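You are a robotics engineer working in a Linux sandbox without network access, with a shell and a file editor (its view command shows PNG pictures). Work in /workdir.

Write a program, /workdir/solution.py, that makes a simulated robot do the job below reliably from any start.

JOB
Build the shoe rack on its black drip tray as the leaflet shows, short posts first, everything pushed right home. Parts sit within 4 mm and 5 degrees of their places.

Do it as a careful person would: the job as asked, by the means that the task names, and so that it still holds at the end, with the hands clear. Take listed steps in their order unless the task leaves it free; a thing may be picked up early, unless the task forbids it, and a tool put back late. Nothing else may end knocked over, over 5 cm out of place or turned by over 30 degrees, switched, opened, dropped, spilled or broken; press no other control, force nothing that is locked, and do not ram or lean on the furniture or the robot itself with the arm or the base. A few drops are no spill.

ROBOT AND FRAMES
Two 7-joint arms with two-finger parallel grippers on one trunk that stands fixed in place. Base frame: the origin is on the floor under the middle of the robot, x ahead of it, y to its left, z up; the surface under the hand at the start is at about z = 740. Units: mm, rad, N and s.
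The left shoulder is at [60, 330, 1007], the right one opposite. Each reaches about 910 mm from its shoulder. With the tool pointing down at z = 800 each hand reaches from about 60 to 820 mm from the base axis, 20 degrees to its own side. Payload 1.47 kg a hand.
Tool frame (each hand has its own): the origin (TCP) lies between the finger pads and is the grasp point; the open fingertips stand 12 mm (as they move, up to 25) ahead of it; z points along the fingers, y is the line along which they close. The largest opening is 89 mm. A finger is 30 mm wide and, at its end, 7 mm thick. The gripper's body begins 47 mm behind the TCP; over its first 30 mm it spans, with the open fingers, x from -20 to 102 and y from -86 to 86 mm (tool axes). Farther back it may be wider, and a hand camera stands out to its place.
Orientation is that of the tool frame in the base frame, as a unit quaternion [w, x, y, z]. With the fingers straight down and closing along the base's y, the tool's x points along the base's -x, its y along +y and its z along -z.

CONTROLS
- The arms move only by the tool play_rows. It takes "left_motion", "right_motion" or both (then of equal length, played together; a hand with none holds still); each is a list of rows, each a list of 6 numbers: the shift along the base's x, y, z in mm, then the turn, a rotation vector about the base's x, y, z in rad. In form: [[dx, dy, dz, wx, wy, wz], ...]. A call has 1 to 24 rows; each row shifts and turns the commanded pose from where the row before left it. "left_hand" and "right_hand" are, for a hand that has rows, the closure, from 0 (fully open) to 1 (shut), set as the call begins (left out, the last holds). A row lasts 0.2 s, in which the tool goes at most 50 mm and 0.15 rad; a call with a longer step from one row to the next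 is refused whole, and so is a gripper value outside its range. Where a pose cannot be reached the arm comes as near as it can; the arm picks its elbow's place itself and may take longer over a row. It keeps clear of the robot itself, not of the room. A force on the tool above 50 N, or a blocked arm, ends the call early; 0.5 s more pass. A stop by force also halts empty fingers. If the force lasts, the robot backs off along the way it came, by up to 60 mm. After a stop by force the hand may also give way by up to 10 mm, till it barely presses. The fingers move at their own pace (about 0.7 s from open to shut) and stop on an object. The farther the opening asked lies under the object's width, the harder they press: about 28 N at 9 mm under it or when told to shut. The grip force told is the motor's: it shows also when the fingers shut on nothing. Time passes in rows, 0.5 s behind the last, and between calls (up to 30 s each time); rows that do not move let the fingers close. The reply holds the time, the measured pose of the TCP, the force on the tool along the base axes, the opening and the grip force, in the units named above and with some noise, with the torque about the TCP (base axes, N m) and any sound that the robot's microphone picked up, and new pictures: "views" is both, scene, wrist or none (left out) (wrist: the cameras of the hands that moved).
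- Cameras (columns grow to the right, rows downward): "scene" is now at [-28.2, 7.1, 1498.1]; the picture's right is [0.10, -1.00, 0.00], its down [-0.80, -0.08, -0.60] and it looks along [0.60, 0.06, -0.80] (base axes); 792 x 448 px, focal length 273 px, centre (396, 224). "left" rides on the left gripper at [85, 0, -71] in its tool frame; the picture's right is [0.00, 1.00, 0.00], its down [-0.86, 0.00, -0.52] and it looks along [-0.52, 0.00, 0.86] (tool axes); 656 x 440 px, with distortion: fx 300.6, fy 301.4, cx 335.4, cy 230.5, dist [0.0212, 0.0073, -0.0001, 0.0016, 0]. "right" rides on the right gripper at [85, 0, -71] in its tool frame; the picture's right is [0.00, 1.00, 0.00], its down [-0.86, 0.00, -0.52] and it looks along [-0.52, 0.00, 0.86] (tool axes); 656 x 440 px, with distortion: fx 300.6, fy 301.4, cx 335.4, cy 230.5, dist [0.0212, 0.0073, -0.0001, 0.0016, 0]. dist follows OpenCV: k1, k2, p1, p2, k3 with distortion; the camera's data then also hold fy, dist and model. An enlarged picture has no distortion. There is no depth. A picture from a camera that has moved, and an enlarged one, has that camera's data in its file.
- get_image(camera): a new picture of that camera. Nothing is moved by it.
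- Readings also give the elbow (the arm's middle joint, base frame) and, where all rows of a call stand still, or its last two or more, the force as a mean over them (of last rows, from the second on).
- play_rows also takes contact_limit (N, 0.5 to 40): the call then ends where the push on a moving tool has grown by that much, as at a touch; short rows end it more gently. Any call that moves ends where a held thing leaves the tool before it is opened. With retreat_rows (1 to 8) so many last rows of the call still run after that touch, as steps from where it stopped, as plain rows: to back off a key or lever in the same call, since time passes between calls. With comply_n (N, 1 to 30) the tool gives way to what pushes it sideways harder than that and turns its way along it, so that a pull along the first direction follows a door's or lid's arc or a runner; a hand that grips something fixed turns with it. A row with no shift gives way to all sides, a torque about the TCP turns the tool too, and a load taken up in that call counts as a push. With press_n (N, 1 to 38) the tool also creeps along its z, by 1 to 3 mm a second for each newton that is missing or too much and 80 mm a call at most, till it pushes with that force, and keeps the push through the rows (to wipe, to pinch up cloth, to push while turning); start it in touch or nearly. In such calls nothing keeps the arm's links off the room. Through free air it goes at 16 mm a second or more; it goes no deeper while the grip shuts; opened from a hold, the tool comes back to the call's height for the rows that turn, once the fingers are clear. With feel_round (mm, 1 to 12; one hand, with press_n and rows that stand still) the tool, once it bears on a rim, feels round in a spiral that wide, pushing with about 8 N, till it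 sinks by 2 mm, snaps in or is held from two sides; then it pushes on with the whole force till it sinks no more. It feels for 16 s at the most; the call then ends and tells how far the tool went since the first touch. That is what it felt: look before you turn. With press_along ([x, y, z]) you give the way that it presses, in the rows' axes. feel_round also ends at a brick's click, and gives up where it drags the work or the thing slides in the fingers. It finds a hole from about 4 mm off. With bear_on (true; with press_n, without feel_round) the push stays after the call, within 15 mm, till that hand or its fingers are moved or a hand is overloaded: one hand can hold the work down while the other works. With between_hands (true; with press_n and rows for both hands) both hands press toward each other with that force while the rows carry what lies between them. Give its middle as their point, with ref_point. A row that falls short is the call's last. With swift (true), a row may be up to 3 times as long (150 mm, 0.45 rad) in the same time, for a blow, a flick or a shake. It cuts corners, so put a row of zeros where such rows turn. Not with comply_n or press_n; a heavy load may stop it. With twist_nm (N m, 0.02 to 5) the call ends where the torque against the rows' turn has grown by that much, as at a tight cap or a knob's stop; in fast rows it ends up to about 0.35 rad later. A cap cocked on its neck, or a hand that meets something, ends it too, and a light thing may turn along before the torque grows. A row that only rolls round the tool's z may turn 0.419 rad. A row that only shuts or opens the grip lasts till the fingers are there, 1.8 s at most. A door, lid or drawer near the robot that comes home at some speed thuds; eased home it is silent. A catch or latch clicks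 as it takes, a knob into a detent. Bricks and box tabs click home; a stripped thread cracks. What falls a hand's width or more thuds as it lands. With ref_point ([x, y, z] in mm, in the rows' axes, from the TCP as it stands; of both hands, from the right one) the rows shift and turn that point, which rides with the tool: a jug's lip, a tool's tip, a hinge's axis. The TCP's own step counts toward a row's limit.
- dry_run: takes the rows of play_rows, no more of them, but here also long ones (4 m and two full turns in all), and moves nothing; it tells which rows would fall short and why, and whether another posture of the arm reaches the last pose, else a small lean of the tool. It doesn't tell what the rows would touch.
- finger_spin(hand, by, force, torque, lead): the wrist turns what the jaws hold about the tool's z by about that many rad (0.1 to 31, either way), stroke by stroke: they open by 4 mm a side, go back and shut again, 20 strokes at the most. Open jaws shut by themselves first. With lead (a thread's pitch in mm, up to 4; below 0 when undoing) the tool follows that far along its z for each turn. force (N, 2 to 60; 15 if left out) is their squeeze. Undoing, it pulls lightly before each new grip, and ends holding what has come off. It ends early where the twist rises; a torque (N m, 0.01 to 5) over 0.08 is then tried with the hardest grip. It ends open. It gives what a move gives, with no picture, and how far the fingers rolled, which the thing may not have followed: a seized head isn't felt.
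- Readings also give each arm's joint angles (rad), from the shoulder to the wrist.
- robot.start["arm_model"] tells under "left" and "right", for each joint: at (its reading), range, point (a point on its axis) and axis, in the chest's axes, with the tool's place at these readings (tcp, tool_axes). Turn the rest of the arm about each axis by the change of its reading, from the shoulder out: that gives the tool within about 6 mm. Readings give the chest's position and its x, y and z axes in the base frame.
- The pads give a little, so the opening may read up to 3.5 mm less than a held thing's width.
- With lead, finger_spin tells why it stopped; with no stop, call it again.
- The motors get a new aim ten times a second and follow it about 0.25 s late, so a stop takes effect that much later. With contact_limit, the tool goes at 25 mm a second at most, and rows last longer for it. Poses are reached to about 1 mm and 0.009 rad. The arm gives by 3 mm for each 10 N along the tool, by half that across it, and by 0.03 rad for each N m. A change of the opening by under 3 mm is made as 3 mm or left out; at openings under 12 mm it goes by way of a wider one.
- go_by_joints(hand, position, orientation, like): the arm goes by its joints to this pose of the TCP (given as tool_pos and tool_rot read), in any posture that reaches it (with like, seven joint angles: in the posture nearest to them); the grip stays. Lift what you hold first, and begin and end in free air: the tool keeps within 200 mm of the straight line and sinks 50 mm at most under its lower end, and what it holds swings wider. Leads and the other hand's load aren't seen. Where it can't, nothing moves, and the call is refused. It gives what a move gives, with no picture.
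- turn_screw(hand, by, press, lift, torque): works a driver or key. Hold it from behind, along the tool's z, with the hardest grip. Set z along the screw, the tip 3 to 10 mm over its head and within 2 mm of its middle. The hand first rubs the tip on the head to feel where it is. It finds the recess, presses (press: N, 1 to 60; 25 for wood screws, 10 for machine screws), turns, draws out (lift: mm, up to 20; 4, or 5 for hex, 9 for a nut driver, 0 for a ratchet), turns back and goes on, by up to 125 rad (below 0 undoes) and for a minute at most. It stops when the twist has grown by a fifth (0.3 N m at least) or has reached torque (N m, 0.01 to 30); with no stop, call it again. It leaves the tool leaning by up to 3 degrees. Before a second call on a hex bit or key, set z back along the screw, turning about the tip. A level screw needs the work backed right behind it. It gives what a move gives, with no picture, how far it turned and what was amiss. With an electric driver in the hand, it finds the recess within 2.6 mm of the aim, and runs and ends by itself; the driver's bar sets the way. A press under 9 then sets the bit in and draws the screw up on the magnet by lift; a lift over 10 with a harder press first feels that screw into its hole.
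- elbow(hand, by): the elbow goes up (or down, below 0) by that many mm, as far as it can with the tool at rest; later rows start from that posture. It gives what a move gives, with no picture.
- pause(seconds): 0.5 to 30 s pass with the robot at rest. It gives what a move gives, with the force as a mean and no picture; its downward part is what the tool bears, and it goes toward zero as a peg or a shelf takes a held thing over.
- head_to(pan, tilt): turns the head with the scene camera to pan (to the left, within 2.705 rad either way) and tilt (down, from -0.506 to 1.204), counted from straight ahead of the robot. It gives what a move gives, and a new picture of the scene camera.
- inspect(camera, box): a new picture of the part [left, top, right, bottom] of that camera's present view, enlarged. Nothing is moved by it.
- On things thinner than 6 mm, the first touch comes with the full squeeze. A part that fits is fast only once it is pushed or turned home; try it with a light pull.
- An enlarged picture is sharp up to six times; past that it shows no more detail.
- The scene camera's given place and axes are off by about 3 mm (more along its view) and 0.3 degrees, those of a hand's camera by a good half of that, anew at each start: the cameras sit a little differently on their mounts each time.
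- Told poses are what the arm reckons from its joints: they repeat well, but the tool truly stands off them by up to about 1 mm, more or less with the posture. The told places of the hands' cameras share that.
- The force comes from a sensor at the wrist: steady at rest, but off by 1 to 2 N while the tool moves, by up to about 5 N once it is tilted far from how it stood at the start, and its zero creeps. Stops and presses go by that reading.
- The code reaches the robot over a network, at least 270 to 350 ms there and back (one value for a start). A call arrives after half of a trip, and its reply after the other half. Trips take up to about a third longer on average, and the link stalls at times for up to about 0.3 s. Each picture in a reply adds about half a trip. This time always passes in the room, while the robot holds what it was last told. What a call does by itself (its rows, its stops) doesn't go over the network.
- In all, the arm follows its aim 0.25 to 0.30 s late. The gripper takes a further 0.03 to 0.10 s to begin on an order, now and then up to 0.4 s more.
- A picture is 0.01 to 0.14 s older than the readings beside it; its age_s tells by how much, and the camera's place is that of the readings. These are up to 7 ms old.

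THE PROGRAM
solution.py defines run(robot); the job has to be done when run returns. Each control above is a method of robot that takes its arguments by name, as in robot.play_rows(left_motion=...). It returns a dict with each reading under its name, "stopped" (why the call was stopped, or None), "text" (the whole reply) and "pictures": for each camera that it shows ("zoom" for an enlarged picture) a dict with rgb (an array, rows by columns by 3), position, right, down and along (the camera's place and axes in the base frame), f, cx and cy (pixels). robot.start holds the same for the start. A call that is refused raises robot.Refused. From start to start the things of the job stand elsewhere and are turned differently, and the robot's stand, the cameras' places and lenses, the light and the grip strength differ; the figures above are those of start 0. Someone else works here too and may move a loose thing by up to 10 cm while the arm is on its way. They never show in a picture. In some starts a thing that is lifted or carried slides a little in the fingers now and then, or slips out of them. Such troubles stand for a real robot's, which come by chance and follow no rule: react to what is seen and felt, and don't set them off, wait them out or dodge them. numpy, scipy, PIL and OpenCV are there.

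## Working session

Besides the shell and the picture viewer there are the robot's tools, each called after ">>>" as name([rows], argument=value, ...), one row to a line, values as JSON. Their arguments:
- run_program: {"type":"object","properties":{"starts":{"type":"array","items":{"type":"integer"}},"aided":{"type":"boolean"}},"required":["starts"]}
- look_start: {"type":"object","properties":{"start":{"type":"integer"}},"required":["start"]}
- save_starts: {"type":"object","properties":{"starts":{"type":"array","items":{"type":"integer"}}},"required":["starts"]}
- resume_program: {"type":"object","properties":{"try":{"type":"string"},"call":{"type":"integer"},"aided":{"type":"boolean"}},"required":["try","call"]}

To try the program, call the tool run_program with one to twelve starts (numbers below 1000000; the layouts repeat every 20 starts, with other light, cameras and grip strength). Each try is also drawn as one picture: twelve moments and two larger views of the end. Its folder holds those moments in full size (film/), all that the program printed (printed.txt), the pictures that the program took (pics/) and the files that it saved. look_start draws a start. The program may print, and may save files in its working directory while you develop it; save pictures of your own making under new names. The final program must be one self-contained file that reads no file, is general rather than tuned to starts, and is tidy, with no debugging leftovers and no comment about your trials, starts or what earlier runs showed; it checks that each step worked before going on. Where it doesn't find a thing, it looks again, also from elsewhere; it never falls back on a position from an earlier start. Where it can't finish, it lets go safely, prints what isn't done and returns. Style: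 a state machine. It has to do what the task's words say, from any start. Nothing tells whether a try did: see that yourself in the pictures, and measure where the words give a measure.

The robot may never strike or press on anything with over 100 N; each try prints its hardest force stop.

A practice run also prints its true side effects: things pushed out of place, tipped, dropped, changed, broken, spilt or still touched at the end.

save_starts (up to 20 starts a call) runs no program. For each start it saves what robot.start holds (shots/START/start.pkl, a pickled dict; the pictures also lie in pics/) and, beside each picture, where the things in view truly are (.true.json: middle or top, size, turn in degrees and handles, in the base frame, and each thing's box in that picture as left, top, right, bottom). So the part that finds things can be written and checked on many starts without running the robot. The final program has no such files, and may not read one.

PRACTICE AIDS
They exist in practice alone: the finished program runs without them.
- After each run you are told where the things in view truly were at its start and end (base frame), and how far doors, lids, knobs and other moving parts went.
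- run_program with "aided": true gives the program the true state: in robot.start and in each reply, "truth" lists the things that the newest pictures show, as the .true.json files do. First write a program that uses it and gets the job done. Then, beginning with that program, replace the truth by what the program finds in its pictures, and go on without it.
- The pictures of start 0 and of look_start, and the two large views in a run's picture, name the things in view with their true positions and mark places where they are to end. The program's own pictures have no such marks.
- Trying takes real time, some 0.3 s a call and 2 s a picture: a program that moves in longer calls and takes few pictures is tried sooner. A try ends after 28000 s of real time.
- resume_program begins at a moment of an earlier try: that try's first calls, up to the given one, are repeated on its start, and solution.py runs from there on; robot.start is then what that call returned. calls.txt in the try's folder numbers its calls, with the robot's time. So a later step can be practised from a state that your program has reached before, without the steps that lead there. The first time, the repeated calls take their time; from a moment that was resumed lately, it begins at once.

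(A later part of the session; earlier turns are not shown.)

```bash
cd /workdir && wc -l src/*.py && cat src/a_geometry.py src/b_parts.py
```

```text
   95 src/a_geometry.py
  180 src/b_parts.py
  136 src/c_vision.py
  285 src/d_hand.py
  297 src/e_job.py
    1 src/start0.py
  994 total
"""Builds the two-tier shoe rack on its drip tray, in the leaflet's order.

The wrist cameras map the table and are calibrated on the tray's sockets. A state machine then
takes one part after another: plan, fetch, aim, seat, check. Units: mm, degrees, N.

A pose is the six numbers x, y, z, heading, tilt, roll. With no angles the fingers point down and
the camera is on the far side; tilt swings the fingers toward the heading, and roll turns the tool
about the heading. A solid is an upright prism over a rounded box: x, y, yaw, half length, half
width, corner radius, top.
"""
import enum
import functools
import itertools
from collections import Counter, namedtuple
from dataclasses import dataclass

import cv2
import numpy as np
from scipy.optimize import least_squares, linear_sum_assignment
from scipy.spatial.transform import Rotation

TABLE = 740.0
UP = np.array([0.0, 0.0, 1.0])
RISE = np.array([0.0, 0.0, 1.0, 0.0, 0.0, 0.0])
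FINGERS_DOWN = np.diag([1.0, -1.0, -1.0])
FULL_OPENING = 89.0


class Trouble(Exception):
    """A step did not work out."""


# ---------------------------------------------------------------------------------- geometry

def unit(vectors):
    return vectors / np.linalg.norm(vectors, axis=-1, keepdims=True)


def wrap(angle):
    return (angle + 180) % 360 - 180


def yawed(points, yaw):
    return Rotation.from_euler("z", yaw, degrees=True).apply(np.array(points, float))


def attitude(poses):
    """Rotation matrices of the tool for one pose or a list of poses."""
    angles = np.asarray(poses, float)[..., [3, 5, 4]] * [1, 1, -1]
    return Rotation.from_euler("ZXY", angles, degrees=True).as_matrix() @ FINGERS_DOWN


def carried(balls, poses):
    """Where balls (x, y, z, radius in the tool frame) are at each of the poses."""
    centres = poses[:, None, :3] + balls[:, :3] @ attitude(poses).transpose(0, 2, 1)
    return np.dstack([centres, np.broadcast_to(balls[:, 3], centres.shape[:2])])


def box_balls(low, high, spacing):
    """Small balls that cover the faces of a box."""
    lines = [np.linspace(a, b, int(np.ceil((b - a) / spacing)) + 1) for a, b in zip(low, high)]
    return [(*point, spacing / 8) for point in itertools.product(*lines)
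            if any(value in ends for value, ends in zip(point, zip(low, high)))]


def beside(points, solids):
    """Horizontal distance of each point from each solid, below zero inside."""
    dx, dy = points[..., 0, None] - solids[:, 0], points[..., 1, None] - solids[:, 1]
    cos, sin = np.cos(np.radians(solids[:, 2])), np.sin(np.radians(solids[:, 2]))
    along = np.maximum(np.abs(dx * cos + dy * sin) - solids[:, 3], 0)
    across = np.maximum(np.abs(dy * cos - dx * sin) - solids[:, 4], 0)
    return np.hypot(along, across) - solids[:, 5]


def clearance(balls, solids):
    """The smallest gap between the balls and the solids."""
    aside = np.maximum(beside(balls, solids), 0)
    above = np.maximum(balls[..., 2, None] - solids[:, 6], 0)
    return (np.hypot(aside, above) - balls[..., 3, None]).min()


def lift_needed(balls, solids, margin):
    """How far the balls must rise to pass over the solids with this margin."""
    reach = balls[..., 3, None] + margin
    aside = np.maximum(beside(balls, solids), 0)
    lift = solids[:, 6] + np.sqrt(np.maximum(reach**2 - aside**2, 0)) - balls[..., 2, None]
    return lift.max(where=aside < reach, initial=-np.inf)


def crossing(rays):
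    """The point nearest to the rays (origin, direction)."""
    across = [np.eye(3) - np.outer(direction, direction) for _, direction in rays]
    return np.linalg.solve(sum(across), sum(m @ origin for m, (origin, _) in zip(across, rays)))


# ---------------------------------------------------------------------------------- parts

# Edges that a camera can pin down: points, the directions in which it gets brighter there, and
# the colour channel that shows them best.
Pattern = namedtuple("Pattern", "points brighter channel")
Mark = namedtuple("Mark", "point yaw pattern")
# How a part lies in the fingers, and a way to turn the hand round the part that leaves it so.
Hold = namedtuple("Hold", "flip tilt offset")
Spin = namedtuple("Spin", "turn roll")


def circles(*edges):
    """Flat concentric edges, each a radius and +1 if it is brighter outside, else -1."""
    outward = np.array([yawed([1, 0, 0], yaw) for yaw in np.arange(0, 360, 7.5)])
    return Pattern(np.vstack([radius * outward for radius, _ in edges]),
                   np.vstack([sign * outward for _, sign in edges]), 2)


def tube_end():
    """The step from steel to black cap, and the flanks of the shine along the tube."""
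    arc = [(-3.5, 8 * np.sin(a), 8 * np.cos(a)) for a in np.linspace(-0.7, 0.7, 32)]
    flanks = [(x, y, 0) for x in np.linspace(-20, -6, 8) for y in (-6.5, -4, 4, 6.5)]
    brighter = [(-1, 0, 0)] * len(arc) + [(0, -np.sign(y), 0) for _, y, _ in flanks]
    return Pattern(np.array(arc + flanks), np.array(brighter, float), 0)


RING = circles((10.25, 1), (12.5, -1))
CAP = circles((6.5, -1))
TUBE_END = tube_end()


class Thing:
    """Something that stands level at a place. Its shape and marks are in its own frame."""

    name = ""
    shape = ()          # x, y, half length, half width, corner radius, top
    own_marks = ()

    def __init__(self, middle, yaw=0.0):
        self.middle = np.array(middle, float)
        self.yaw = float(yaw)

    def at(self, points):
        return self.middle + yawed(points, self.yaw)

    def solids(self):
        return np.array([(*self.at((x, y, 0))[:2], self.yaw, *size, self.middle[2] + top)
                         for x, y, *size, top in self.shape])

    def marks(self):
        return [Mark(self.at(m.point), self.yaw + m.yaw, m.pattern) for m in self.own_marks]

    def follow(self, expected, seen):
        """Shifts and turns this thing as the points have moved; returns the worst misfit."""
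        old, new = (np.array(points)[:, :2] @ [1, 1j] for points in (expected, seen))
        turn = np.angle(np.vdot(old - old.mean(), new - new.mean())) if len(old) > 1 else 0.0
        moved = (np.append(old, self.middle[:2] @ [1, 1j]) - old.mean()) * np.exp(1j * turn)
        moved += new.mean()
        self.middle[:2] = moved[-1].real, moved[-1].imag
        self.yaw += np.degrees(turn)
        return np.abs(moved[:-1] - new).max()


class Tray(Thing):
    name = "tray"
    corners = ((98, -160), (98, 160), (-98, -160), (-98, 160))
    shape = ((0, 0, 105, 167, 15, 14), *((x, y, 0, 0, 12.5, 28) for x, y in corners))
    own_marks = tuple(Mark((x, y, 28), 0, RING) for x, y in corners)


class Holder(Thing):
    """The wooden bar in which the posts stand."""

    name = "post holder"
    shape = ((0, 0, 184, 21, 1, 28),)

    def posts(self, kind):
        """A post of this kind in each hole."""
        return [kind(self.at((44.5 * (hole - 3.5), 0, kind.half_height))) for hole in range(8)]


class Part(Thing):
    """A thing that the fingers take across its own y."""

    width = 16          # between the pads
    opening = 28        # of the fingers as they come and go
    half_height = 0     # from its middle to its underside
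    sunk = 20           # how deep it sits in its seat
    tip_height = 0      # of the lowest corner of the fingertips over its middle
    grip_line = 0       # own y of the middle between the pads
    holds = ()
    spins = (Spin(0, 0),)
    balls = ()

    def stance(self, hold, spin):
        """The pose of the tool that has this part in this hold."""
        pose = np.array([0, 0, 0, self.yaw + hold.flip + spin.turn, hold.tilt, spin.roll], float)
        tilt = np.radians(hold.tilt)
        depth = self.tip_height + 16.5 * np.cos(tilt) + 16 * abs(np.sin(tilt))
        grip = attitude(pose * [0, 0, 0, 1, 0, 1]) @ [hold.offset, 0, -depth]
        pose[:3] = self.at((0, self.grip_line, 0)) + grip - 8 * attitude(pose)[:, 2]
        return pose

    def load(self, pose):
        """Its balls in the frame of the tool that holds it at this pose."""
        balls = np.array(self.balls, float)
        balls[:, :3] = (self.at(balls[:, :3]) - pose[:3]) @ attitude(pose)
        return balls


class Post(Part):
    holds = tuple(Hold(0, tilt, 0) for tilt in (0, 12, 22, 32, 42))
    spins = tuple(Spin(turn, 0) for turn in range(0, 360, 15))


class ShortPost(Post):
    name = "short post"
    half_height, sunk, tip_height = 35, 24, -1
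    shape = ((0, 0, 0, 0, 8, 35),)
    own_marks = (Mark((0, 0, 35), 0, CAP),)
    balls = tuple((0, 0, z, 8) for z in np.linspace(-27, 27, 7))


class LongPost(Post):
    name = "long post"
    half_height, tip_height = 75, 28
    shape = ((0, 0, 0, 0, 8, 75),)
    own_marks = (Mark((0, 0, 75), 0, CAP),)
    balls = tuple((0, 0, z, 8) for z in np.linspace(-67, 67, 15))


class Rail(Part):
    """Its cradles face its own y. The fingers take it across the web and one cradle."""

    name = "side rail"
    width, opening, half_height, tip_height, grip_line = 26, 33, 22, -12, 9
    shape = ((0, 0, 88, 3, 1, 14), *((x, 0, 0, 0, 12.5, 22) for x in (-98, 98)),
             *((x, 12, 10.5, 9, 1, 14) for x in (-60, 0, 60)))
    own_marks = tuple(Mark((x, 0, 22), 0, RING) for x in (-98, 98))
    holds = tuple(Hold(flip, tilt, offset) for flip in (0, 180) for tilt in (-12, 0, 12, 25, 37)
                  for offset in (0, -60, 60) if tilt < 30 or offset >= 0)
    balls = (*((x, 0, z, 13) for x in (-98, 98) for z in (-10, 10)),
             *((x, 6, 0, 17) for x in range(-75, 76, 15)))


class Tube(Part):
    name = "shelf tube"
    half_height, sunk, tip_height = 8, 18, -9
    shape = ((0, 0, 154, 7, 1, 8),)
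    own_marks = (Mark((-155, 0, 0), 180, TUBE_END), Mark((155, 0, 0), 0, TUBE_END))
    holds = tuple(Hold(0, tilt, offset) for tilt in (0, 12, 25, 37) for offset in (0, -40))
    spins = tuple(Spin(turn, roll) for turn in (0, 180) for roll in (0, -12, 12, -24, 24, -36, 36))
    balls = tuple((x, 0, 0, 8) for x in np.linspace(-147, 147, 31))


class Slot(namedtuple("Slot", "label kind place yaw seats")):
    """A part's place in the tray's frame, with the marks of what carries it there."""

    def part(self, tray):
        return self.kind(tray.at(self.place), tray.yaw + self.yaw)

    def marks(self, tray):
        return [Mark(tray.at(m.point), 0, m.pattern) for m in self.seats]


def leaflet():
    """The slots in the order of the leaflet's steps; within a step the far ones come first."""
    for tier, post, foot, rim in (("lower", ShortPost, 4, 28), ("upper", LongPost, 78, 98)):
        top = foot + 2 * post.half_height
        for x, y in Tray.corners:
            label = f"{'far' if x > 0 else 'near'} {'left' if y > 0 else 'right'} {post.name}"
            yield Slot(label, post, (x, y, foot + post.half_height), 0, [Mark((x, y, rim), 0, RING)])
        for side, y, yaw in (("right", -160, 0), ("left", 160, 180)):
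            caps = [Mark((x, y, top), 0, CAP) for x in (-98, 98)]
            yield Slot(f"{tier} {side} rail", Rail, (0, y, top + 2), yaw, caps)
        sleeves = [Mark((*Tray.corners[k], top + 24), 0, RING) for k in (2, 0, 1, 3)]
        for row, x in (("far", 60), ("middle", 0), ("near", -60)):
            yield Slot(f"{tier} {row} tube", Tube, (x, 0, top + 6), 90, sleeves)
```

```bash
cd /workdir && cat src/c_vision.py
```

```text
# ---------------------------------------------------------------------------------- vision

class Picture:
    def __init__(self, data):
        self.rgb = data["rgb"].astype(np.float32)
        self.eye = np.array(data["position"], float)
        self.axes = np.array([data["right"], data["down"], data["along"]], float)
        self.focal = np.array([data["f"], data.get("fy", data["f"])])
        self.centre = np.array([data["cx"], data["cy"]])
        self.distortion = data.get("dist") or (0, 0, 0, 0, 0)

    def pixels(self, points):
        local = (points - self.eye) @ self.axes.T
        depth = np.maximum(local[..., 2], 1)
        x, y = np.clip(local[..., 0] / depth, -2, 2), np.clip(local[..., 1] / depth, -2, 2)
        k1, k2, p1, p2, k3 = self.distortion
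        r2 = x * x + y * y
        gain = 1 + r2 * (k1 + r2 * (k2 + r2 * k3))
        bent = np.stack([x * gain + 2 * p1 * x * y + p2 * (r2 + 2 * x * x),
                         y * gain + 2 * p2 * x * y + p1 * (r2 + 2 * y * y)], -1)
        return (self.centre - 0.5 + self.focal * bent).astype(np.float32)

    def sample(self, image, points):
        """What an image of this picture's size shows at a grid of points; NaN outside it."""
        return cv2.remap(image, self.pixels(points), None, cv2.INTER_LINEAR, borderValue=np.nan)

    def find(self, mark, search, step=0.2):
        """Where the mark lies in its level plane, by a vote of its edges; None if nowhere."""
        line = np.arange(-search - 24, search + 24 + step / 2, step)
        grid = mark.point + np.stack(np.meshgrid(line, line, 0), -1)[:, :, 0]
        flat = self.sample(self.rgb[..., mark.pattern.channel].copy(), grid)
        slope_y, slope_x = np.nan_to_num(np.gradient(
            np.log(cv2.GaussianBlur(flat, (0, 0), 0.3 / step) + 20), step))
        sight = mark.point - self.eye
        points = yawed(mark.pattern.points, mark.yaw)
        points = (points - np.outer(points[:, 2], sight / sight[2])) / step + len(line) // 2
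        half = round(search / step)
        votes = np.zeros((2 * half + 1, 2 * half + 1), np.float32)
        for point, (x, y, _) in zip(points, yawed(mark.pattern.brighter, mark.yaw)):
            slope = sum(share * cv2.getRectSubPix(image, votes.shape, point[:2])
                        for share, image in ((x, slope_x), (y, slope_y)))
            votes += slope / (np.abs(slope) + 0.15) / len(points)
        self.score = votes.max()
        if votes.max() < 0.5:
            return None
        _, blobs = cv2.connectedComponents((votes > 0.8 * votes.max()).astype(np.uint8))
        weights = (votes - 0.8 * votes.max()) * (blobs == blobs.flat[votes.argmax()])
        row, column = (np.indices(votes.shape) * weights).sum((1, 2)) / weights.sum()
        return mark.point + step * np.array([column - half, row - half, 0])


class Survey:
    """Maps of the table from several pictures: a place is filled if no picture sees through it."""

    CELL = 2.0
    GRID = np.stack(np.meshgrid(np.arange(160, 1000, CELL), np.arange(-750, 900, CELL), 0,
                                indexing="ij"), -1)[:, :, 0].astype(np.float32)
    FINGER_ROW = 270

    def __init__(self, pictures):
        self.views = [(picture, self.channels(picture)) for picture in pictures]
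        bare = cv2.medianBlur((self.hull("grey", TABLE + 4) < 0.3).astype(np.uint8), 5)
        self.free = self.CELL * cv2.distanceTransform(bare, cv2.DIST_L2, 3)
        self.left_edge = self.GRID[self.free > 15][:, 1].max(initial=600) + 15

    def channels(self, picture):
        """How far each pixel is from the table's yellow, and how black, blue or wooden."""
        rgb = cv2.GaussianBlur(picture.rgb, (0, 0), 0.7)
        rgb[self.FINGER_ROW:] = np.nan
        red, green, blue = np.moveaxis(rgb, -1, 0)
        total = red + green + blue + 30
        yellow = ((red + green) / 2 - blue) / total
        table = yellow > 0.8 * np.nanpercentile(yellow, 93)
        grey = np.clip(1 - yellow / max(np.median(yellow[table]), 0.15), 0, 1)
        dark = np.clip(2 - 2 * red / np.median(red[table]), 0, 1)
        blueness = np.clip(5 * (blue - red) / total, 0, 1)
        channels = {"grey": grey, "blue": blueness, "black": grey * dark * (1 - blueness**2),
                    "wood": np.clip(1.5 - 4 * np.abs(grey - 0.45), 0, 1) * (1 - dark)}
        return {name: image.astype(np.float32) for name, image in channels.items()}

    def layers(self, channel, z):
        return np.array([picture.sample(channels[channel], self.GRID + z * UP)
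                         for picture, channels in self.views])

    def hull(self, channel, z):
        return np.nan_to_num(np.fmin.reduce(self.layers(channel, z)), nan=1.0)

    def mean(self, channel, z):
        layers = self.layers(channel, z)
        return np.nansum(layers, 0) / np.maximum(np.isfinite(layers).sum(0, np.float32), 1)

    def narrow(self, plan, width):
        """Keeps what is narrower than this on a map."""
        disc = cv2.getStructuringElement(cv2.MORPH_ELLIPSE, (round(width / self.CELL) | 1,) * 2)
        return cv2.morphologyEx(plan, cv2.MORPH_TOPHAT, disc)

    def room(self, points):
        """How far the bare table reaches round all of these points."""
        cells = np.round((points[:, :2] - self.GRID[0, 0, :2]) / self.CELL).astype(int)
        return self.free[tuple(np.clip(cells, 0, np.array(self.free.shape) - 1).T)].min()

    def match(self, kind, z, plan, yaws, least):
        """Yields things of this kind whose outline stands out on the map, the clearest first."""
        span = max(abs(x) + length + width + radius
                   for x, _, length, width, radius, _ in kind.shape) + 14
        line = np.arange(-(span // self.CELL), span // self.CELL + 1) * self.CELL
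        patch = np.stack(np.meshgrid(line, line, indexing="ij"), -1)
        best, best_yaw = np.zeros_like(plan), np.zeros_like(plan)
        for yaw in yaws:
            gap = beside(patch, kind((0, 0, 0), yaw).solids()).min(-1)
            inside, around = (gap < -0.5) * 1.0, ((gap > 2) & (gap < 12)) * 1.0
            score = cv2.filter2D(plan, -1, inside / inside.sum() - around / around.sum())
            best_yaw[score > best] = yaw
            best = np.maximum(best, score)
        while best.max() > least:
            cell = np.unravel_index(best.argmax(), best.shape)
            thing = kind(self.GRID[cell] + z * UP, best_yaw[cell])
            thing.score = best.max()
            best[beside(self.GRID, thing.solids()).min(-1) < 18] = 0
            yield thing

    def tray(self):
        plan = self.mean("black", TABLE + 10)
        return next(self.match(Tray, TABLE, plan, np.arange(-90, 90, 2), 0.4), None)

    def holder(self):
        plan = self.narrow(self.mean("wood", TABLE + 28), 80)
        return next(self.match(Holder, TABLE, plan, np.arange(-90, 90, 2), 0.3), None)

    def rails_and_tubes(self):
        bars = self.narrow(self.hull("grey", TABLE + 22), 60)
        blue = self.mean("blue", TABLE + 22) > 0.3
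        yield from self.match(Rail, TABLE + 22, bars * blue, np.arange(0, 360, 3), 0.5)
        yield from self.match(Tube, TABLE + 20, bars * ~blue, np.arange(-90, 90, 1.5), 0.42)
```

```bash
cd /workdir && cat src/d_hand.py
```

```text
# ---------------------------------------------------------------------------------- hands

@functools.cache
def gripper_balls(opening):
    """The gripper with its camera, in the tool frame."""
    pad, tip = opening / 2, 24.5 - 12.5 * (max(opening - 20, 0) / 69) ** 2
    link = np.linspace((pad + 11, tip - 45), (min(pad + 44, 78), -50), 6)
    finger = np.array([*box_balls((-15, pad + 1, tip - 15), (15, pad + 7, tip - 1), 8),
                       *box_balls((-15, pad + 1, tip - 50), (15, pad + 13, tip - 15), 12),
                       *((x, y, z, 10) for x in (-8, 8) for y, z in (*link, (link[-1, 0], -66)))])
    return np.array([*finger, *finger * [1, -1, 1, 1],
                     *box_balls((-23, -52, -77), (23, 52, -48), 13),
                     *box_balls((-53, -20, -110), (-30, 20, -73), 13),
                     *box_balls((70, -16, -97), (108, 16, -58), 13),
                     *((0, y, z, 38) for y in (-20, 20) for z in (-95, -125)),
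                     *((0, 0, z, 50) for z in (-160, -200, -240))])


class Hand:
    """One arm with its gripper and wrist camera."""

    STRETCH, FOLD = 649, 185            # how far the wrist can be from the shoulder
    TWIST = (-170, 115)                 # of the left hand from straight out; the right mirrors it
    REST = [1.3, -1.0, -0.9, 1.9, -0.8, 1.9, 0.3]
    MARGIN = 18

    def __init__(self, robot, name):
        self.robot, self.name = robot, name
        self.side = 1 if name == "left" else -1
        self.reading = dict(robot.start)
        self.shoulder = np.add(robot.start["chest position"], (60, 330 * self.side, 0))
        self.home = np.array([400, 500 * self.side, 1120, 0, 10, 0], float)
        self.heading = 0.0
        self.at_home = False
        self.load = None                # balls of the held part in the tool frame
        self.camera = Picture(robot.start["pictures"][name])
        self.mount = (self.camera.eye - self.pose[:3]) @ attitude(self.pose)
        self.view_axes = self.camera.axes @ attitude(self.pose)
        self.mount_error = None         # shift and rotation vector in the tool frame

    @property
    def pose(self):
        w, x, y, z = self.reading[f"{self.name}_tool_rot"]
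        turn = Rotation.from_matrix(Rotation.from_quat([x, y, z, w]).as_matrix() @ FINGERS_DOWN)
        heading, roll, nod = turn.as_euler("ZXY", degrees=True)
        heading = self.heading + wrap(heading - self.heading)
        return np.array([*self.reading[f"{self.name}_tool_pos"], heading, -nod, roll])

    @property
    def opening(self):
        return self.reading[f"{self.name}_finger_gap"]

    # What the arm can reach, and the room that it takes.

    def azimuth(self, poses):
        offset = poses[..., :2] - self.shoulder[:2]
        return np.degrees(np.arctan2(offset[..., 1], offset[..., 0]))

    def twist(self, poses):
        middle = np.mean(self.TWIST)
        return middle + wrap(self.side * (poses[..., 3] - self.azimuth(poses)) - middle)

    def unwound(self, pose):
        """The same pose, with the heading that lies within the wrist's range."""
        return np.array([*pose[:3], self.azimuth(pose) + self.side * self.twist(pose), *pose[4:]])

    def wrist(self, poses):
        along = attitude(poses)[:, :, 2]
        flange = poses[:, :3] - 247 * along
        back = self.shoulder - flange
        return flange + 76 * unit(back - along * (back * along).sum(1, keepdims=True))

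    def spare(self, poses):
        """How much farther out and how much farther in the wrist could go."""
        offset = self.wrist(poses) - self.shoulder
        from_base = np.hypot(np.hypot(offset[:, 0], offset[:, 1]), np.maximum(offset[:, 2], 0))
        return self.STRETCH - np.linalg.norm(offset, axis=1), from_base - self.FOLD

    def strain(self, poses):
        """How awkward each pose is for the arm; infinite if out of reach."""
        (outward, inward), twist = self.spare(poses), self.twist(poses)
        strain = (np.maximum(60 - outward, 0) + np.maximum(50 - inward, 0)) / 30
        strain += ((twist - np.mean(self.TWIST) / 2) / 120) ** 2
        reachable = (outward > 12) & (inward > 0) & (twist > self.TWIST[0]) & (twist < self.TWIST[1])
        return np.where(reachable, strain, np.inf)

    def tool_balls(self):
        balls = gripper_balls(round(self.opening))
        return balls if self.load is None else np.vstack([balls, self.load])

    def body(self, poses, balls):
        """The tool's balls at each pose, with the wrist and the lowest that the forearm can lie."""
        wrist = self.wrist(poses)
        back = unit(self.shoulder - wrist)
        arm = [np.c_[wrist + step * back, np.full(len(poses), 68)] for step in (0, 60, 120, 180)]
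        return np.hstack([carried(balls, poses), np.stack(arm, 1)])

    # Moving.

    def call(self, control, **arguments):
        try:
            reply = getattr(self.robot, control)(**arguments)
        except self.robot.Refused as refusal:
            raise Trouble(f"{control} was refused: {refusal}") from refusal
        self.reading.update(reply)
        return reply

    def play(self, rows, **options):
        """Plays rows; returns whether they ended early at a touch that was allowed for."""
        self.at_home = False
        for first in range(0, len(rows), 24):
            motion = np.array(rows[first:first + 24], float).tolist()
            stopped = self.call("play_rows", **{f"{self.name}_motion": motion}, **options)["stopped"]
            self.heading = self.pose[3]
            if self.load is not None and self.opening < 10:
                self.load = None
                raise Trouble("the part slipped out of the fingers")
            if stopped and not options.keys() & {"contact_limit", "press_n"}:
                raise Trouble(f"the {self.name} arm was stopped: {stopped}")
            if stopped:
                return True
        return False

    def glide(self, path, **options):
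        """Goes through the poses, starting and ending gently."""
        path = np.vstack([self.pose, path])
        steps = np.abs(np.diff(path, axis=0))
        lengths = np.maximum(np.linalg.norm(steps[:, :3], axis=1) / 34, steps[:, 3:].sum(1) / 5.8)
        marks = np.r_[0, np.cumsum(lengths)]
        share = np.linspace(0, 1, int(marks[-1]) + 2)
        eased = (share - 0.4 * np.sin(2 * np.pi * share) / (2 * np.pi)) * marks[-1]
        poses = np.array([np.interp(eased, marks, column) for column in path.T]).T
        turns = attitude(poses[1:]) @ attitude(poses[:-1]).transpose(0, 2, 1)
        rows = np.hstack([np.diff(poses[:, :3], axis=0), Rotation.from_matrix(turns).as_rotvec()])
        return self.play(rows, **options)

    def travel(self, goal, solids):
        """Goes up, round the shoulder and over everything, to the goal or to just above it."""
        start, goal = self.pose, self.unwound(goal)
        path = np.linspace(start, goal, 16)
        angle = np.radians(np.linspace(*self.azimuth(path[[0, -1]]), len(path)))
        outward = np.c_[np.cos(angle), np.sin(angle)]
        radius = np.linspace(*np.hypot(*(path[[0, -1], :2] - self.shoulder[:2]).T), len(path))
        for _ in range(3):
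            path[:, :2] = self.shoulder[:2] + radius[:, None] * outward
            balls = self.body(path, self.tool_balls())
            level = max(pose[2] + lift_needed(b, solids, self.MARGIN) for pose, b in zip(path, balls))
            path[:, 2] = np.maximum(np.linspace(start[2], goal[2], len(path)), level)
            far, near = self.spare(path[1:-1])
            radius[1:-1] += np.maximum(-near, 0) - np.maximum(12 - far, 0)
        if path[0, 2] > start[2] + 3:
            self.glide(path[:1])
        self.glide(path[1:])
        if np.linalg.norm(self.pose[:3] - path[-1, :3]) > 8:
            raise Trouble(f"the {self.name} arm fell short of its goal")

    def line_up(self, goal, solids):
        """Comes to rest exactly above the goal."""
        self.travel(goal, solids)
        above = self.unwound(goal)
        above[2] = self.pose[2]
        self.glide([above])

    def lower(self, z, limit):
        """Goes straight down to this height or till it touches; returns whether it touched."""
        drop = self.pose[2] - z
        count = int(abs(drop) / 10) + 1
        return self.play([[0, 0, -drop / count, 0, 0, 0]] * count, contact_limit=limit)

    def press(self, force, **options):
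        self.play([[0] * 6] * 3, press_n=force, press_along=[0, 0, -1], **options)

    def open_to(self, opening):
        self.play([[0] * 6], **{f"{self.name}_hand": 1 - opening / FULL_OPENING})

    def rise(self, solids):
        """Goes straight up till the hand is clear, and opens it wide if it is empty."""
        balls = self.tool_balls()
        if self.load is None:
            balls = np.vstack([balls, gripper_balls(FULL_OPENING)])
        lift = lift_needed(self.body(self.pose[None], balls), solids, self.MARGIN)
        if lift > 1:
            self.glide([self.pose + lift * RISE])
        if self.load is None and self.opening < FULL_OPENING - 5:
            self.open_to(FULL_OPENING)

    def go_home(self, solids=None):
        """Parks the arm in its usual posture, by way of rows when the solids are known."""
        if self.at_home:
            return
        if solids is not None:
            self.rise(solids)
            self.travel(self.home, solids)
        x, y, z, w = Rotation.from_matrix(attitude(self.home)).as_quat().tolist()
        self.call("go_by_joints", hand=self.name, position=self.home[:3].tolist(),
                  orientation=[w, x, y, z], like=self.REST)
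        self.heading, self.at_home = self.home[3], True

    # Looking.

    def viewpoint(self, point, work, solids, slant):
        """A pose with the angles of the working pose that has a free, steep view of the point."""
        turn, line = attitude(work), np.arange(-210, 211, 15)
        offsets = np.array(list(itertools.product(line, line, range(130, 420, 30))), float)
        poses = np.tile(work, (len(offsets), 1))
        poses[:, :3] = point + offsets - turn @ self.mount
        sights = -offsets @ turn
        local = sights @ self.view_axes.T
        framed = (np.abs(local[:, :2]) + 35 < local[:, 2:] * [1.0, 0.68]).all(1)
        cost = (offsets[:, 2] / 150 + np.linalg.norm(poses[:, :2] - work[:2], axis=1) / 400
                + 4 * np.linalg.norm(offsets[:, :2] / offsets[:, 2:] - slant, axis=1)
                + self.strain(poses) / 4)
        balls = self.tool_balls()
        screen = balls[:, :3] - self.mount
        ahead = screen @ self.view_axes[2] > 35
        screen, sizes = screen[ahead], balls[ahead, 3]
        distances = np.linalg.norm(screen, axis=1)
        usable = np.flatnonzero(framed & np.isfinite(cost))
        for index in usable[np.argsort(cost[usable])]:
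            distance = np.linalg.norm(sights[index])
            apart = np.linalg.norm(unit(screen) - sights[index] / distance, axis=1)
            if (apart < (sizes + 3) / distances + 19 / distance).any():
                continue
            ray = np.c_[point + np.outer(np.arange(30, 200, 10), unit(offsets[index])), np.zeros(17)]
            if (clearance(ray, solids) > 9
                    and clearance(self.body(poses[[index]], balls), solids) > self.MARGIN + 3):
                return poses[index]
        raise Trouble(f"the {self.name} camera has no free view of {np.round(point)}")

    def corrected(self, data):
        picture = Picture(data)
        if self.mount_error is not None:
            turn = attitude(self.pose)
            picture.eye += turn @ self.mount_error[:3]
            picture.axes = Rotation.from_rotvec(turn @ self.mount_error[3:]).apply(picture.axes)
        return picture

    def picture(self):
        return self.corrected(self.call("get_image", camera=self.name)["pictures"][self.name])

    def close_up(self, point, work, solids, slant=(0, 0), span=50):
        """Moves the camera over the point and takes an enlarged picture of its surroundings."""
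        self.travel(self.viewpoint(point, work, solids, slant), solids)
        local = self.view_axes @ ((point - self.pose[:3]) @ attitude(self.pose) - self.mount)
        size = np.array(self.camera.rgb.shape[1::-1])
        half = size * np.clip(self.camera.focal[0] * span / local[2] / size[1], 0.09, 0.5)
        centre = self.camera.centre + self.camera.focal * local[:2] / local[2]
        centre = np.clip(centre, half, size - half)
        box = np.r_[centre - half, centre + half].round().astype(int).tolist()
        return self.corrected(self.call("inspect", camera=self.name, box=box)["pictures"]["zoom"])

    def sight(self, mark, work, solids, slant=(0, 0)):
        """Finds the mark, from another side if need be; returns the camera's place and the mark's."""
        for aside, search in (((0, 0), 14), ((-0.2, -0.2 * self.side), 22)):
            picture = self.close_up(mark.point, work, solids, np.add(slant, aside), search + 32)
            point = picture.find(mark, search)
            if point is not None:
                return picture.eye, point
        raise Trouble(f"nothing is to be seen where expected at {np.round(mark.point)}")

    def calibrate(self, mark, solids):
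        """Finds how the camera really sits on the hand, from views of one mark from many sides."""
        views = []
        for twist, tilt, slant in ((0, 30, 0), (70, 25, 0), (70, 8, 0.3), (0, 8, -0.3),
                                   (-70, 30, -0.3), (-70, 8, 0), (-140, 8, 0)):
            work = np.array([*mark.point, self.azimuth(mark.point) + self.side * twist, tilt, 0])
            eye, point = self.sight(mark, work, solids, yawed((slant, 0, 0), work[3])[:2])
            views.append((attitude(self.pose), eye, point))
            mark = mark._replace(point=point)

        def misfit(guess):
            error, target = guess[:6], mark.point + guess[6:]
            misses = []
            for turn, eye, point in views:
                ray = unit(Rotation.from_rotvec(turn @ error[3:]).apply(point - eye))
                misses.append(np.cross(target - eye - turn @ error[:3], ray) / 0.15)
            return np.r_[np.ravel(misses), error / np.repeat([1.2, 0.002], 3), guess[8] / 0.7]

        fit = least_squares(misfit, np.zeros(9), x_scale="jac")
        self.fit = fit
        if np.abs(fit.fun).max() > 10:
            raise Trouble(f"the {self.name} camera's views of the tray disagree")
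        self.mount_error = fit.x[:6]
```

```bash
cd /workdir && cat src/e_job.py; cat t_plan.py
```

```text
# ---------------------------------------------------------------------------------- the job

class State(enum.Enum):
    SURVEY = "survey"
    CALIBRATE = "calibrate"
    COUNT_POSTS = "count_posts"
    PLAN = "plan"
    FETCH = "fetch"
    AIM = "aim"
    SEAT = "seat"
    CHECK = "check"
    PUT_BACK = "put_back"
    FINISH = "finish"
    DONE = "done"


@dataclass
class Move:
    """One part's way from where it is to a slot or, with no slot, to a handier place."""

    cost: float
    hand: Hand
    hold: Hold
    part: Part
    take: Spin
    goal: Part
    put: Spin
    slot: Slot = None


class Builder:
    MOST_TROUBLES = 14
    TABLE_TOP = (500, 0, 0, 900, 1500, 0, TABLE)
    # Where each hand stops for the survey: x, y toward its own side, and two tilts.
    STATIONS = {"left": ((400, 500, 5, 44), (490, 290, 44, 5), (420, 80, 5, 44)),
                "right": ((420, 400, 5, 44), (490, 150, 44, 5))}

    def __init__(self, robot):
        self.hands = [Hand(robot, "left"), Hand(robot, "right")]
        self.todo = list(leaflet())
        self.built = []
        self.loose = []
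        self.tray = self.holder = self.map = self.move = None
        self.troubles = 0
        self.failures = Counter()

    def run(self):
        state = State.SURVEY
        while state is not State.DONE:
            try:
                state = getattr(self, state.value)()
            except Trouble as trouble:
                print(f"{state.value}: {trouble}")
                state = self.recover(state)

    def recover(self, failed):
        """The state to go on with after trouble."""
        self.troubles += 1
        if failed is State.FINISH:
            return State.DONE
        move = self.move
        if move is not None:
            self.failures[move.hand, type(move.part), move.hold] += 1
            if move.hand.load is not None and failed is not State.PUT_BACK:
                return State.PUT_BACK
        return State.SURVEY if self.troubles < self.MOST_TROUBLES else State.FINISH

    def solids(self, without=None):
        things = [self.tray, self.holder, *self.loose, *(s.part(self.tray) for s in self.built)]
        return np.vstack([self.TABLE_TOP, *(t.solids() for t in things
                                            if t is not None and t is not without)])

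    def clear_hands(self):
        for hand in sorted(self.hands, key=lambda hand: hand.pose[2]):
            hand.go_home(None if self.tray is None else self.solids())

    # Finding things.

    def survey(self):
        """Maps the table with both wrist cameras, each time from slightly other places."""
        self.move = None
        self.clear_hands()
        shift = 25 * np.array([np.sin(2.4 * self.troubles), np.sin(1.3 * self.troubles)])
        pictures = []
        for hand in self.hands:
            for x, y, *tilts in self.STATIONS[hand.name]:
                for tilt in tilts:
                    hand.glide([[x + shift[0], hand.side * y + shift[1], hand.home[2], 0, tilt, 0]])
                    pictures.append(hand.picture())
            hand.glide([hand.home])
        self.map = Survey(pictures)
        tray, holder = self.map.tray(), self.map.holder()
        if tray is None or holder is None:
            raise Trouble("the tray or the post holder is not to be seen")
        if self.tray is not None and abs(wrap(tray.yaw - self.tray.yaw)) > 90:
            tray.yaw += 180
        self.tray, self.holder = tray, holder
        self.loose = [part for part in self.map.rails_and_tubes()
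                      if beside(part.middle, tray.solids()).min() > 0]
        if any(issubclass(slot.kind, Post) for slot in self.todo):
            self.loose += holder.posts(LongPost)
        return State.CALIBRATE

    def calibrate(self):
        for hand in self.hands:
            if hand.mount_error is None:
                self.clear_hands()
                socket = min(self.tray.marks(), key=lambda mark: np.linalg.norm(
                    mark.point[:2] - (520, 150 * hand.side)))
                hand.calibrate(socket, self.solids())
        return State.COUNT_POSTS

    def count_posts(self):
        """Looks which holes of the holder have a long post, a short one or none."""
        if any(issubclass(slot.kind, Post) for slot in self.todo):
            self.clear_hands()
            hand, solids, found = self.hands[0], self.solids(), []
            for posts in zip(self.holder.posts(LongPost), self.holder.posts(ShortPost)):
                top = posts[0].marks()[0].point
                picture = hand.close_up(top, np.r_[top, 0, 10, 0], solids, span=55)
                for post in posts:
                    mark = post.marks()[0]
                    point = picture.find(mark, 14)
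                    if point is not None:
                        post.follow([mark.point], [point])
                        found.append(post)
                        break
            self.loose = [part for part in self.loose if not isinstance(part, Post)] + found
        return State.PLAN

    def pin_down(self, thing, marks, work, tolerance):
        """Corrects a thing's place by close looks at marks that go with it."""
        solids = self.solids()
        seen = [self.move.hand.sight(mark, work, solids)[1] for mark in marks]
        if thing.follow([mark.point for mark in marks], seen) > tolerance:
            raise Trouble(f"what is seen does not fit the {thing.name}")

    # Planning.

    def grips(self, site, without=None):
        """For each hand and hold that suits a part at this site: its cost and the best spin."""
        solids = self.solids(without)
        ceiling = solids[:, 6].max() + Hand.MARGIN + site.half_height - site.middle[2]
        solids = solids[beside(site.middle, solids) < 450]
        wall = self.map.left_edge + 60
        balls = gripper_balls(site.opening)
        best = {}
        for hold in site.holds:
            poses = np.array([site.stance(hold, spin) for spin in site.spins])
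            taste = ((hold.tilt - 25) / 35) ** 2 + abs(hold.offset) / 60 + np.abs(poses[:, 5]) / 50
            for hand in self.hands:
                costs = taste + np.maximum(hand.strain(poses),
                                           hand.strain(poses + max(ceiling, 40) * RISE))
                costs += 2 * self.failures[hand, type(site), hold]
                for index in np.argsort(costs):
                    least = best.get((hand, hold), (np.inf,))[0]
                    if costs[index] >= least:
                        break
                    body = hand.body(poses[[index]], balls)
                    gap = min(clearance(body, solids), wall - (body[..., 1] + body[..., 3]).max())
                    cost = costs[index] + max(9 - gap, 0) / 3
                    if gap > 1.5 and cost < least:
                        best[hand, hold] = cost, site.spins[index]
        return best

    @staticmethod
    def best_move(part, takes, goal, puts):
        moves = (Move(takes[key][0] + puts[key][0], *key, part, takes[key][1], goal, puts[key][1])
                 for key in takes if key in puts)
        return min(moves, key=lambda move: move.cost, default=None)

    def plan(self):
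        """Chooses the part for the next slot, leaving suitable ones for the later slots."""
        if not self.todo:
            return State.FINISH
        self.move = None
        kind = self.todo[0].kind
        parts = [part for part in self.loose if type(part) is kind]
        if not parts:
            raise Trouble(f"no {kind.name} is to be seen")
        goals = [slot.part(self.tray) for slot in self.todo if slot.kind is kind][:len(parts)]
        takes = [self.grips(part, without=part) for part in parts]
        puts = [self.grips(goal) for goal in goals]
        moves = [[self.best_move(*source, *target) for source in zip(parts, takes)]
                 for target in zip(goals, puts)]
        costs = np.array([[move.cost if move else 20.0 for move in row] for row in moves])
        costs[0] *= 1.5
        self.move = moves[0][linear_sum_assignment(costs)[1][0]]
        if self.move is None:
            self.move = self.detour(parts, takes, goals[0], puts[0])
        else:
            self.move.slot = self.todo[0]
        return State.FETCH

    def detour(self, parts, takes, goal, puts):
        """A move to a free spot on the table from which a part can go on to the goal."""
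        kind, solids, options = type(goal), self.solids()[1:], []
        spots = [kind((x, y, TABLE + kind.half_height), yaw) for x in range(300, 800, 40)
                 for y in range(-500, 700, 40) for yaw in range(0, 360, 30)]
        spots.sort(key=lambda spot: np.linalg.norm(spot.middle[:2] - (450, 200)))
        for spot in spots:
            outline = spot.at(np.array(kind.balls)[:, :3])
            if self.map.room(outline) < 40 or beside(outline, solids).min() < 40:
                continue
            grips = self.grips(spot)
            onward = self.best_move(spot, grips, goal, puts)
            if onward is not None:
                moves = (self.best_move(*source, spot, grips) for source in zip(parts, takes))
                options += [(move.cost + onward.cost, move) for move in moves if move]
            if len(options) > 60:
                break
        if not options:
            raise Trouble(f"neither hand can bring a {kind.name} to its place")
        return min(options, key=lambda option: option[0])[1]

    # Handling.

    def fetch(self):
        move = self.move
        hand, part = move.hand, move.part
        self.clear_hands()
        self.pin_down(part, part.marks(), part.stance(move.hold, move.take), 2.5)
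        pose = part.stance(move.hold, move.take)
        hand.open_to(part.opening)
        hand.line_up(pose, self.solids())
        if hand.lower(pose[2], 6) and hand.pose[2] > pose[2] + 3:
            raise Trouble(f"the fingers met something above the {part.name}")
        hand.open_to(0)
        if abs(hand.opening - part.width) > 3:
            hand.open_to(part.opening)
            raise Trouble(f"the fingers did not close on the {part.name}")
        self.loose.remove(part)
        hand.load = part.load(pose)
        hand.rise(self.solids())
        return State.AIM

    def aim(self):
        move = self.move
        if move.slot is not None:
            self.pin_down(self.tray, move.slot.marks(self.tray),
                          move.goal.stance(move.hold, move.put), 5)
            move.goal = move.slot.part(self.tray)
        return State.SEAT

    def set_down(self, part, spin, force):
        """Lowers the held part into this place and pushes; returns how much too high it stays."""
        hand, pose = self.move.hand, part.stance(self.move.hold, spin)
        hand.line_up(pose, self.solids())
        hand.lower(pose[2] - 1, 2.5)
        if hand.pose[2] - pose[2] > 8:
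            hand.press(8, feel_round=4)
        hand.press(force)
        return hand.pose[2] - pose[2]

    def let_go(self):
        self.move.hand.load = None
        self.move.hand.open_to(self.move.part.opening)

    def seat(self):
        move = self.move
        height = self.set_down(move.goal, move.put, 14)
        if height > 7:
            raise Trouble(f"the {move.part.name} stays {height:.0f} mm above its seat")
        self.let_go()
        if move.slot is None:
            self.loose.append(move.goal)
            return State.PLAN
        self.built.append(self.todo.pop(0))
        return State.CHECK

    def check(self):
        """Measures the height of the placed part from two sides."""
        hand, part, solids = self.move.hand, self.move.goal, self.solids()
        hand.rise(solids)
        work = part.stance(self.move.hold, self.move.put)
        for mark in part.marks():
            sights = [hand.sight(mark, work, solids, (-0.15, side)) for side in (-0.3, 0.3)]
            point = crossing([(eye, unit(seen - eye)) for eye, seen in sights])
            print("   check", np.round(point - mark.point, 1))
        print(f"{self.move.slot.label}: in place")
        return State.PLAN

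    def put_back(self):
        self.set_down(self.move.part, self.move.take, 4)
        self.let_go()
        self.loose.append(self.move.part)
        return State.SURVEY if self.troubles < self.MOST_TROUBLES else State.FINISH

    def finish(self):
        print("Not done: " + ", ".join(slot.label for slot in self.todo) if self.todo
              else "The rack is built.")
        self.clear_hands()
        return State.DONE


def run(robot):
    Builder(robot).run()
import pickle,time,sys
exec(''.join(open(f'src/{n}.py').read() for n in('a_geometry','b_parts','c_vision','d_hand','e_job')))
L=pickle.load(open('tmp/layouts.pkl','rb'))
class Rb: pass
class Map:
    def __init__(s,B,T):
        s.left_edge=max(628,max(t['centre'][1] for t in T if 'rail' in t['name'])+68); s.S=B.solids()[1:]; s.x0=B.holder.middle[0]-50; s.leaf=B.tray.at((143,0,0))
    def room(s,P):
        d=min(beside(P,s.S).min(),(s.left_edge-P[:,1]).min(),(P[:,0]-s.x0).min())
        return min(d,beside(P,np.array([[s.leaf[0]+150,s.leaf[1],0,150,200,0,0]])).min())
def setup(k):
    T=L[k]; r=Rb(); r.start=pickle.load(open(f'shots/{k}/start.pkl','rb')); B=Builder(r); g=lambda n:[t for t in T if n in t['name']]
    t=g('tray')[0]; B.tray=Tray([*t['centre'][:2],740],t['yaw']+90)
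    P=np.array([t['centre'] for t in g('post')]); B.holder=Holder([*P.mean(0)[:2],740],g('post')[0]['yaw'])
    B.loose=[ShortPost(t['centre']) for t in g('short')]+[LongPost(t['centre']) for t in g('long')]
    B.loose+=[Rail(t['centre']-yawed((4.5,0,0),t['yaw']),t['yaw']-90) for t in g('rail')]
    t=max(g('tube'),key=lambda t:t['centre'][1]); B.loose+=[Tube(t['centre']+yawed((0,-43*i,0),t['yaw']),t['yaw']) for i in range(6)]
    B.map=Map(B,T); return B
if __name__=='__main__':
  for k in map(int,sys.argv[1:]):
    B=setup(k); t0=time.time(); o=[]
    while B.todo:
        try: B.plan()
        except Trouble as e: o.append(str(e)); break
        m=B.move; h=m.hand; a=m.part.stance(m.hold,m.take); b=m.goal.stance(m.hold,m.put); note=''
        try:
            h.reading[h.name+'_finger_gap']=89; h.load=None
            for mk in m.part.marks(): h.viewpoint(mk.point,a,B.solids(),(0,0))
            B.loose.remove(m.part); h.load=m.part.load(a); h.reading[h.name+'_finger_gap']=m.part.width
            if m.slot:
                w=0
                for mk in m.slot.marks(B.tray):
                    v=h.viewpoint(mk.point,b,B.solids(),(0,0)); e=v[:3]+attitude(v)@h.mount-mk.point; w=max(w,np.hypot(*e[:2])/e[2])
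                if w>.45: note+=f' slant{w:.1f}'
        except Trouble as e: note=' NOVIEW'
        o.append(f"{m.part.name.split()[-1][0] if m.slot else 'STAGE'}{h.name[0].upper()}{m.cost:.0f}"+(f"[{m.hold.tilt},{m.hold.offset},{h.twist(a):.0f}>{h.twist(b):.0f}]" if m.cost>3.5 else '')+note)
        if m.slot: B.built.append(B.todo.pop(0))
        else: B.loose.append(m.goal)
    print(k,f'{time.time()-t0:.0f}s',*o,flush=True)
```

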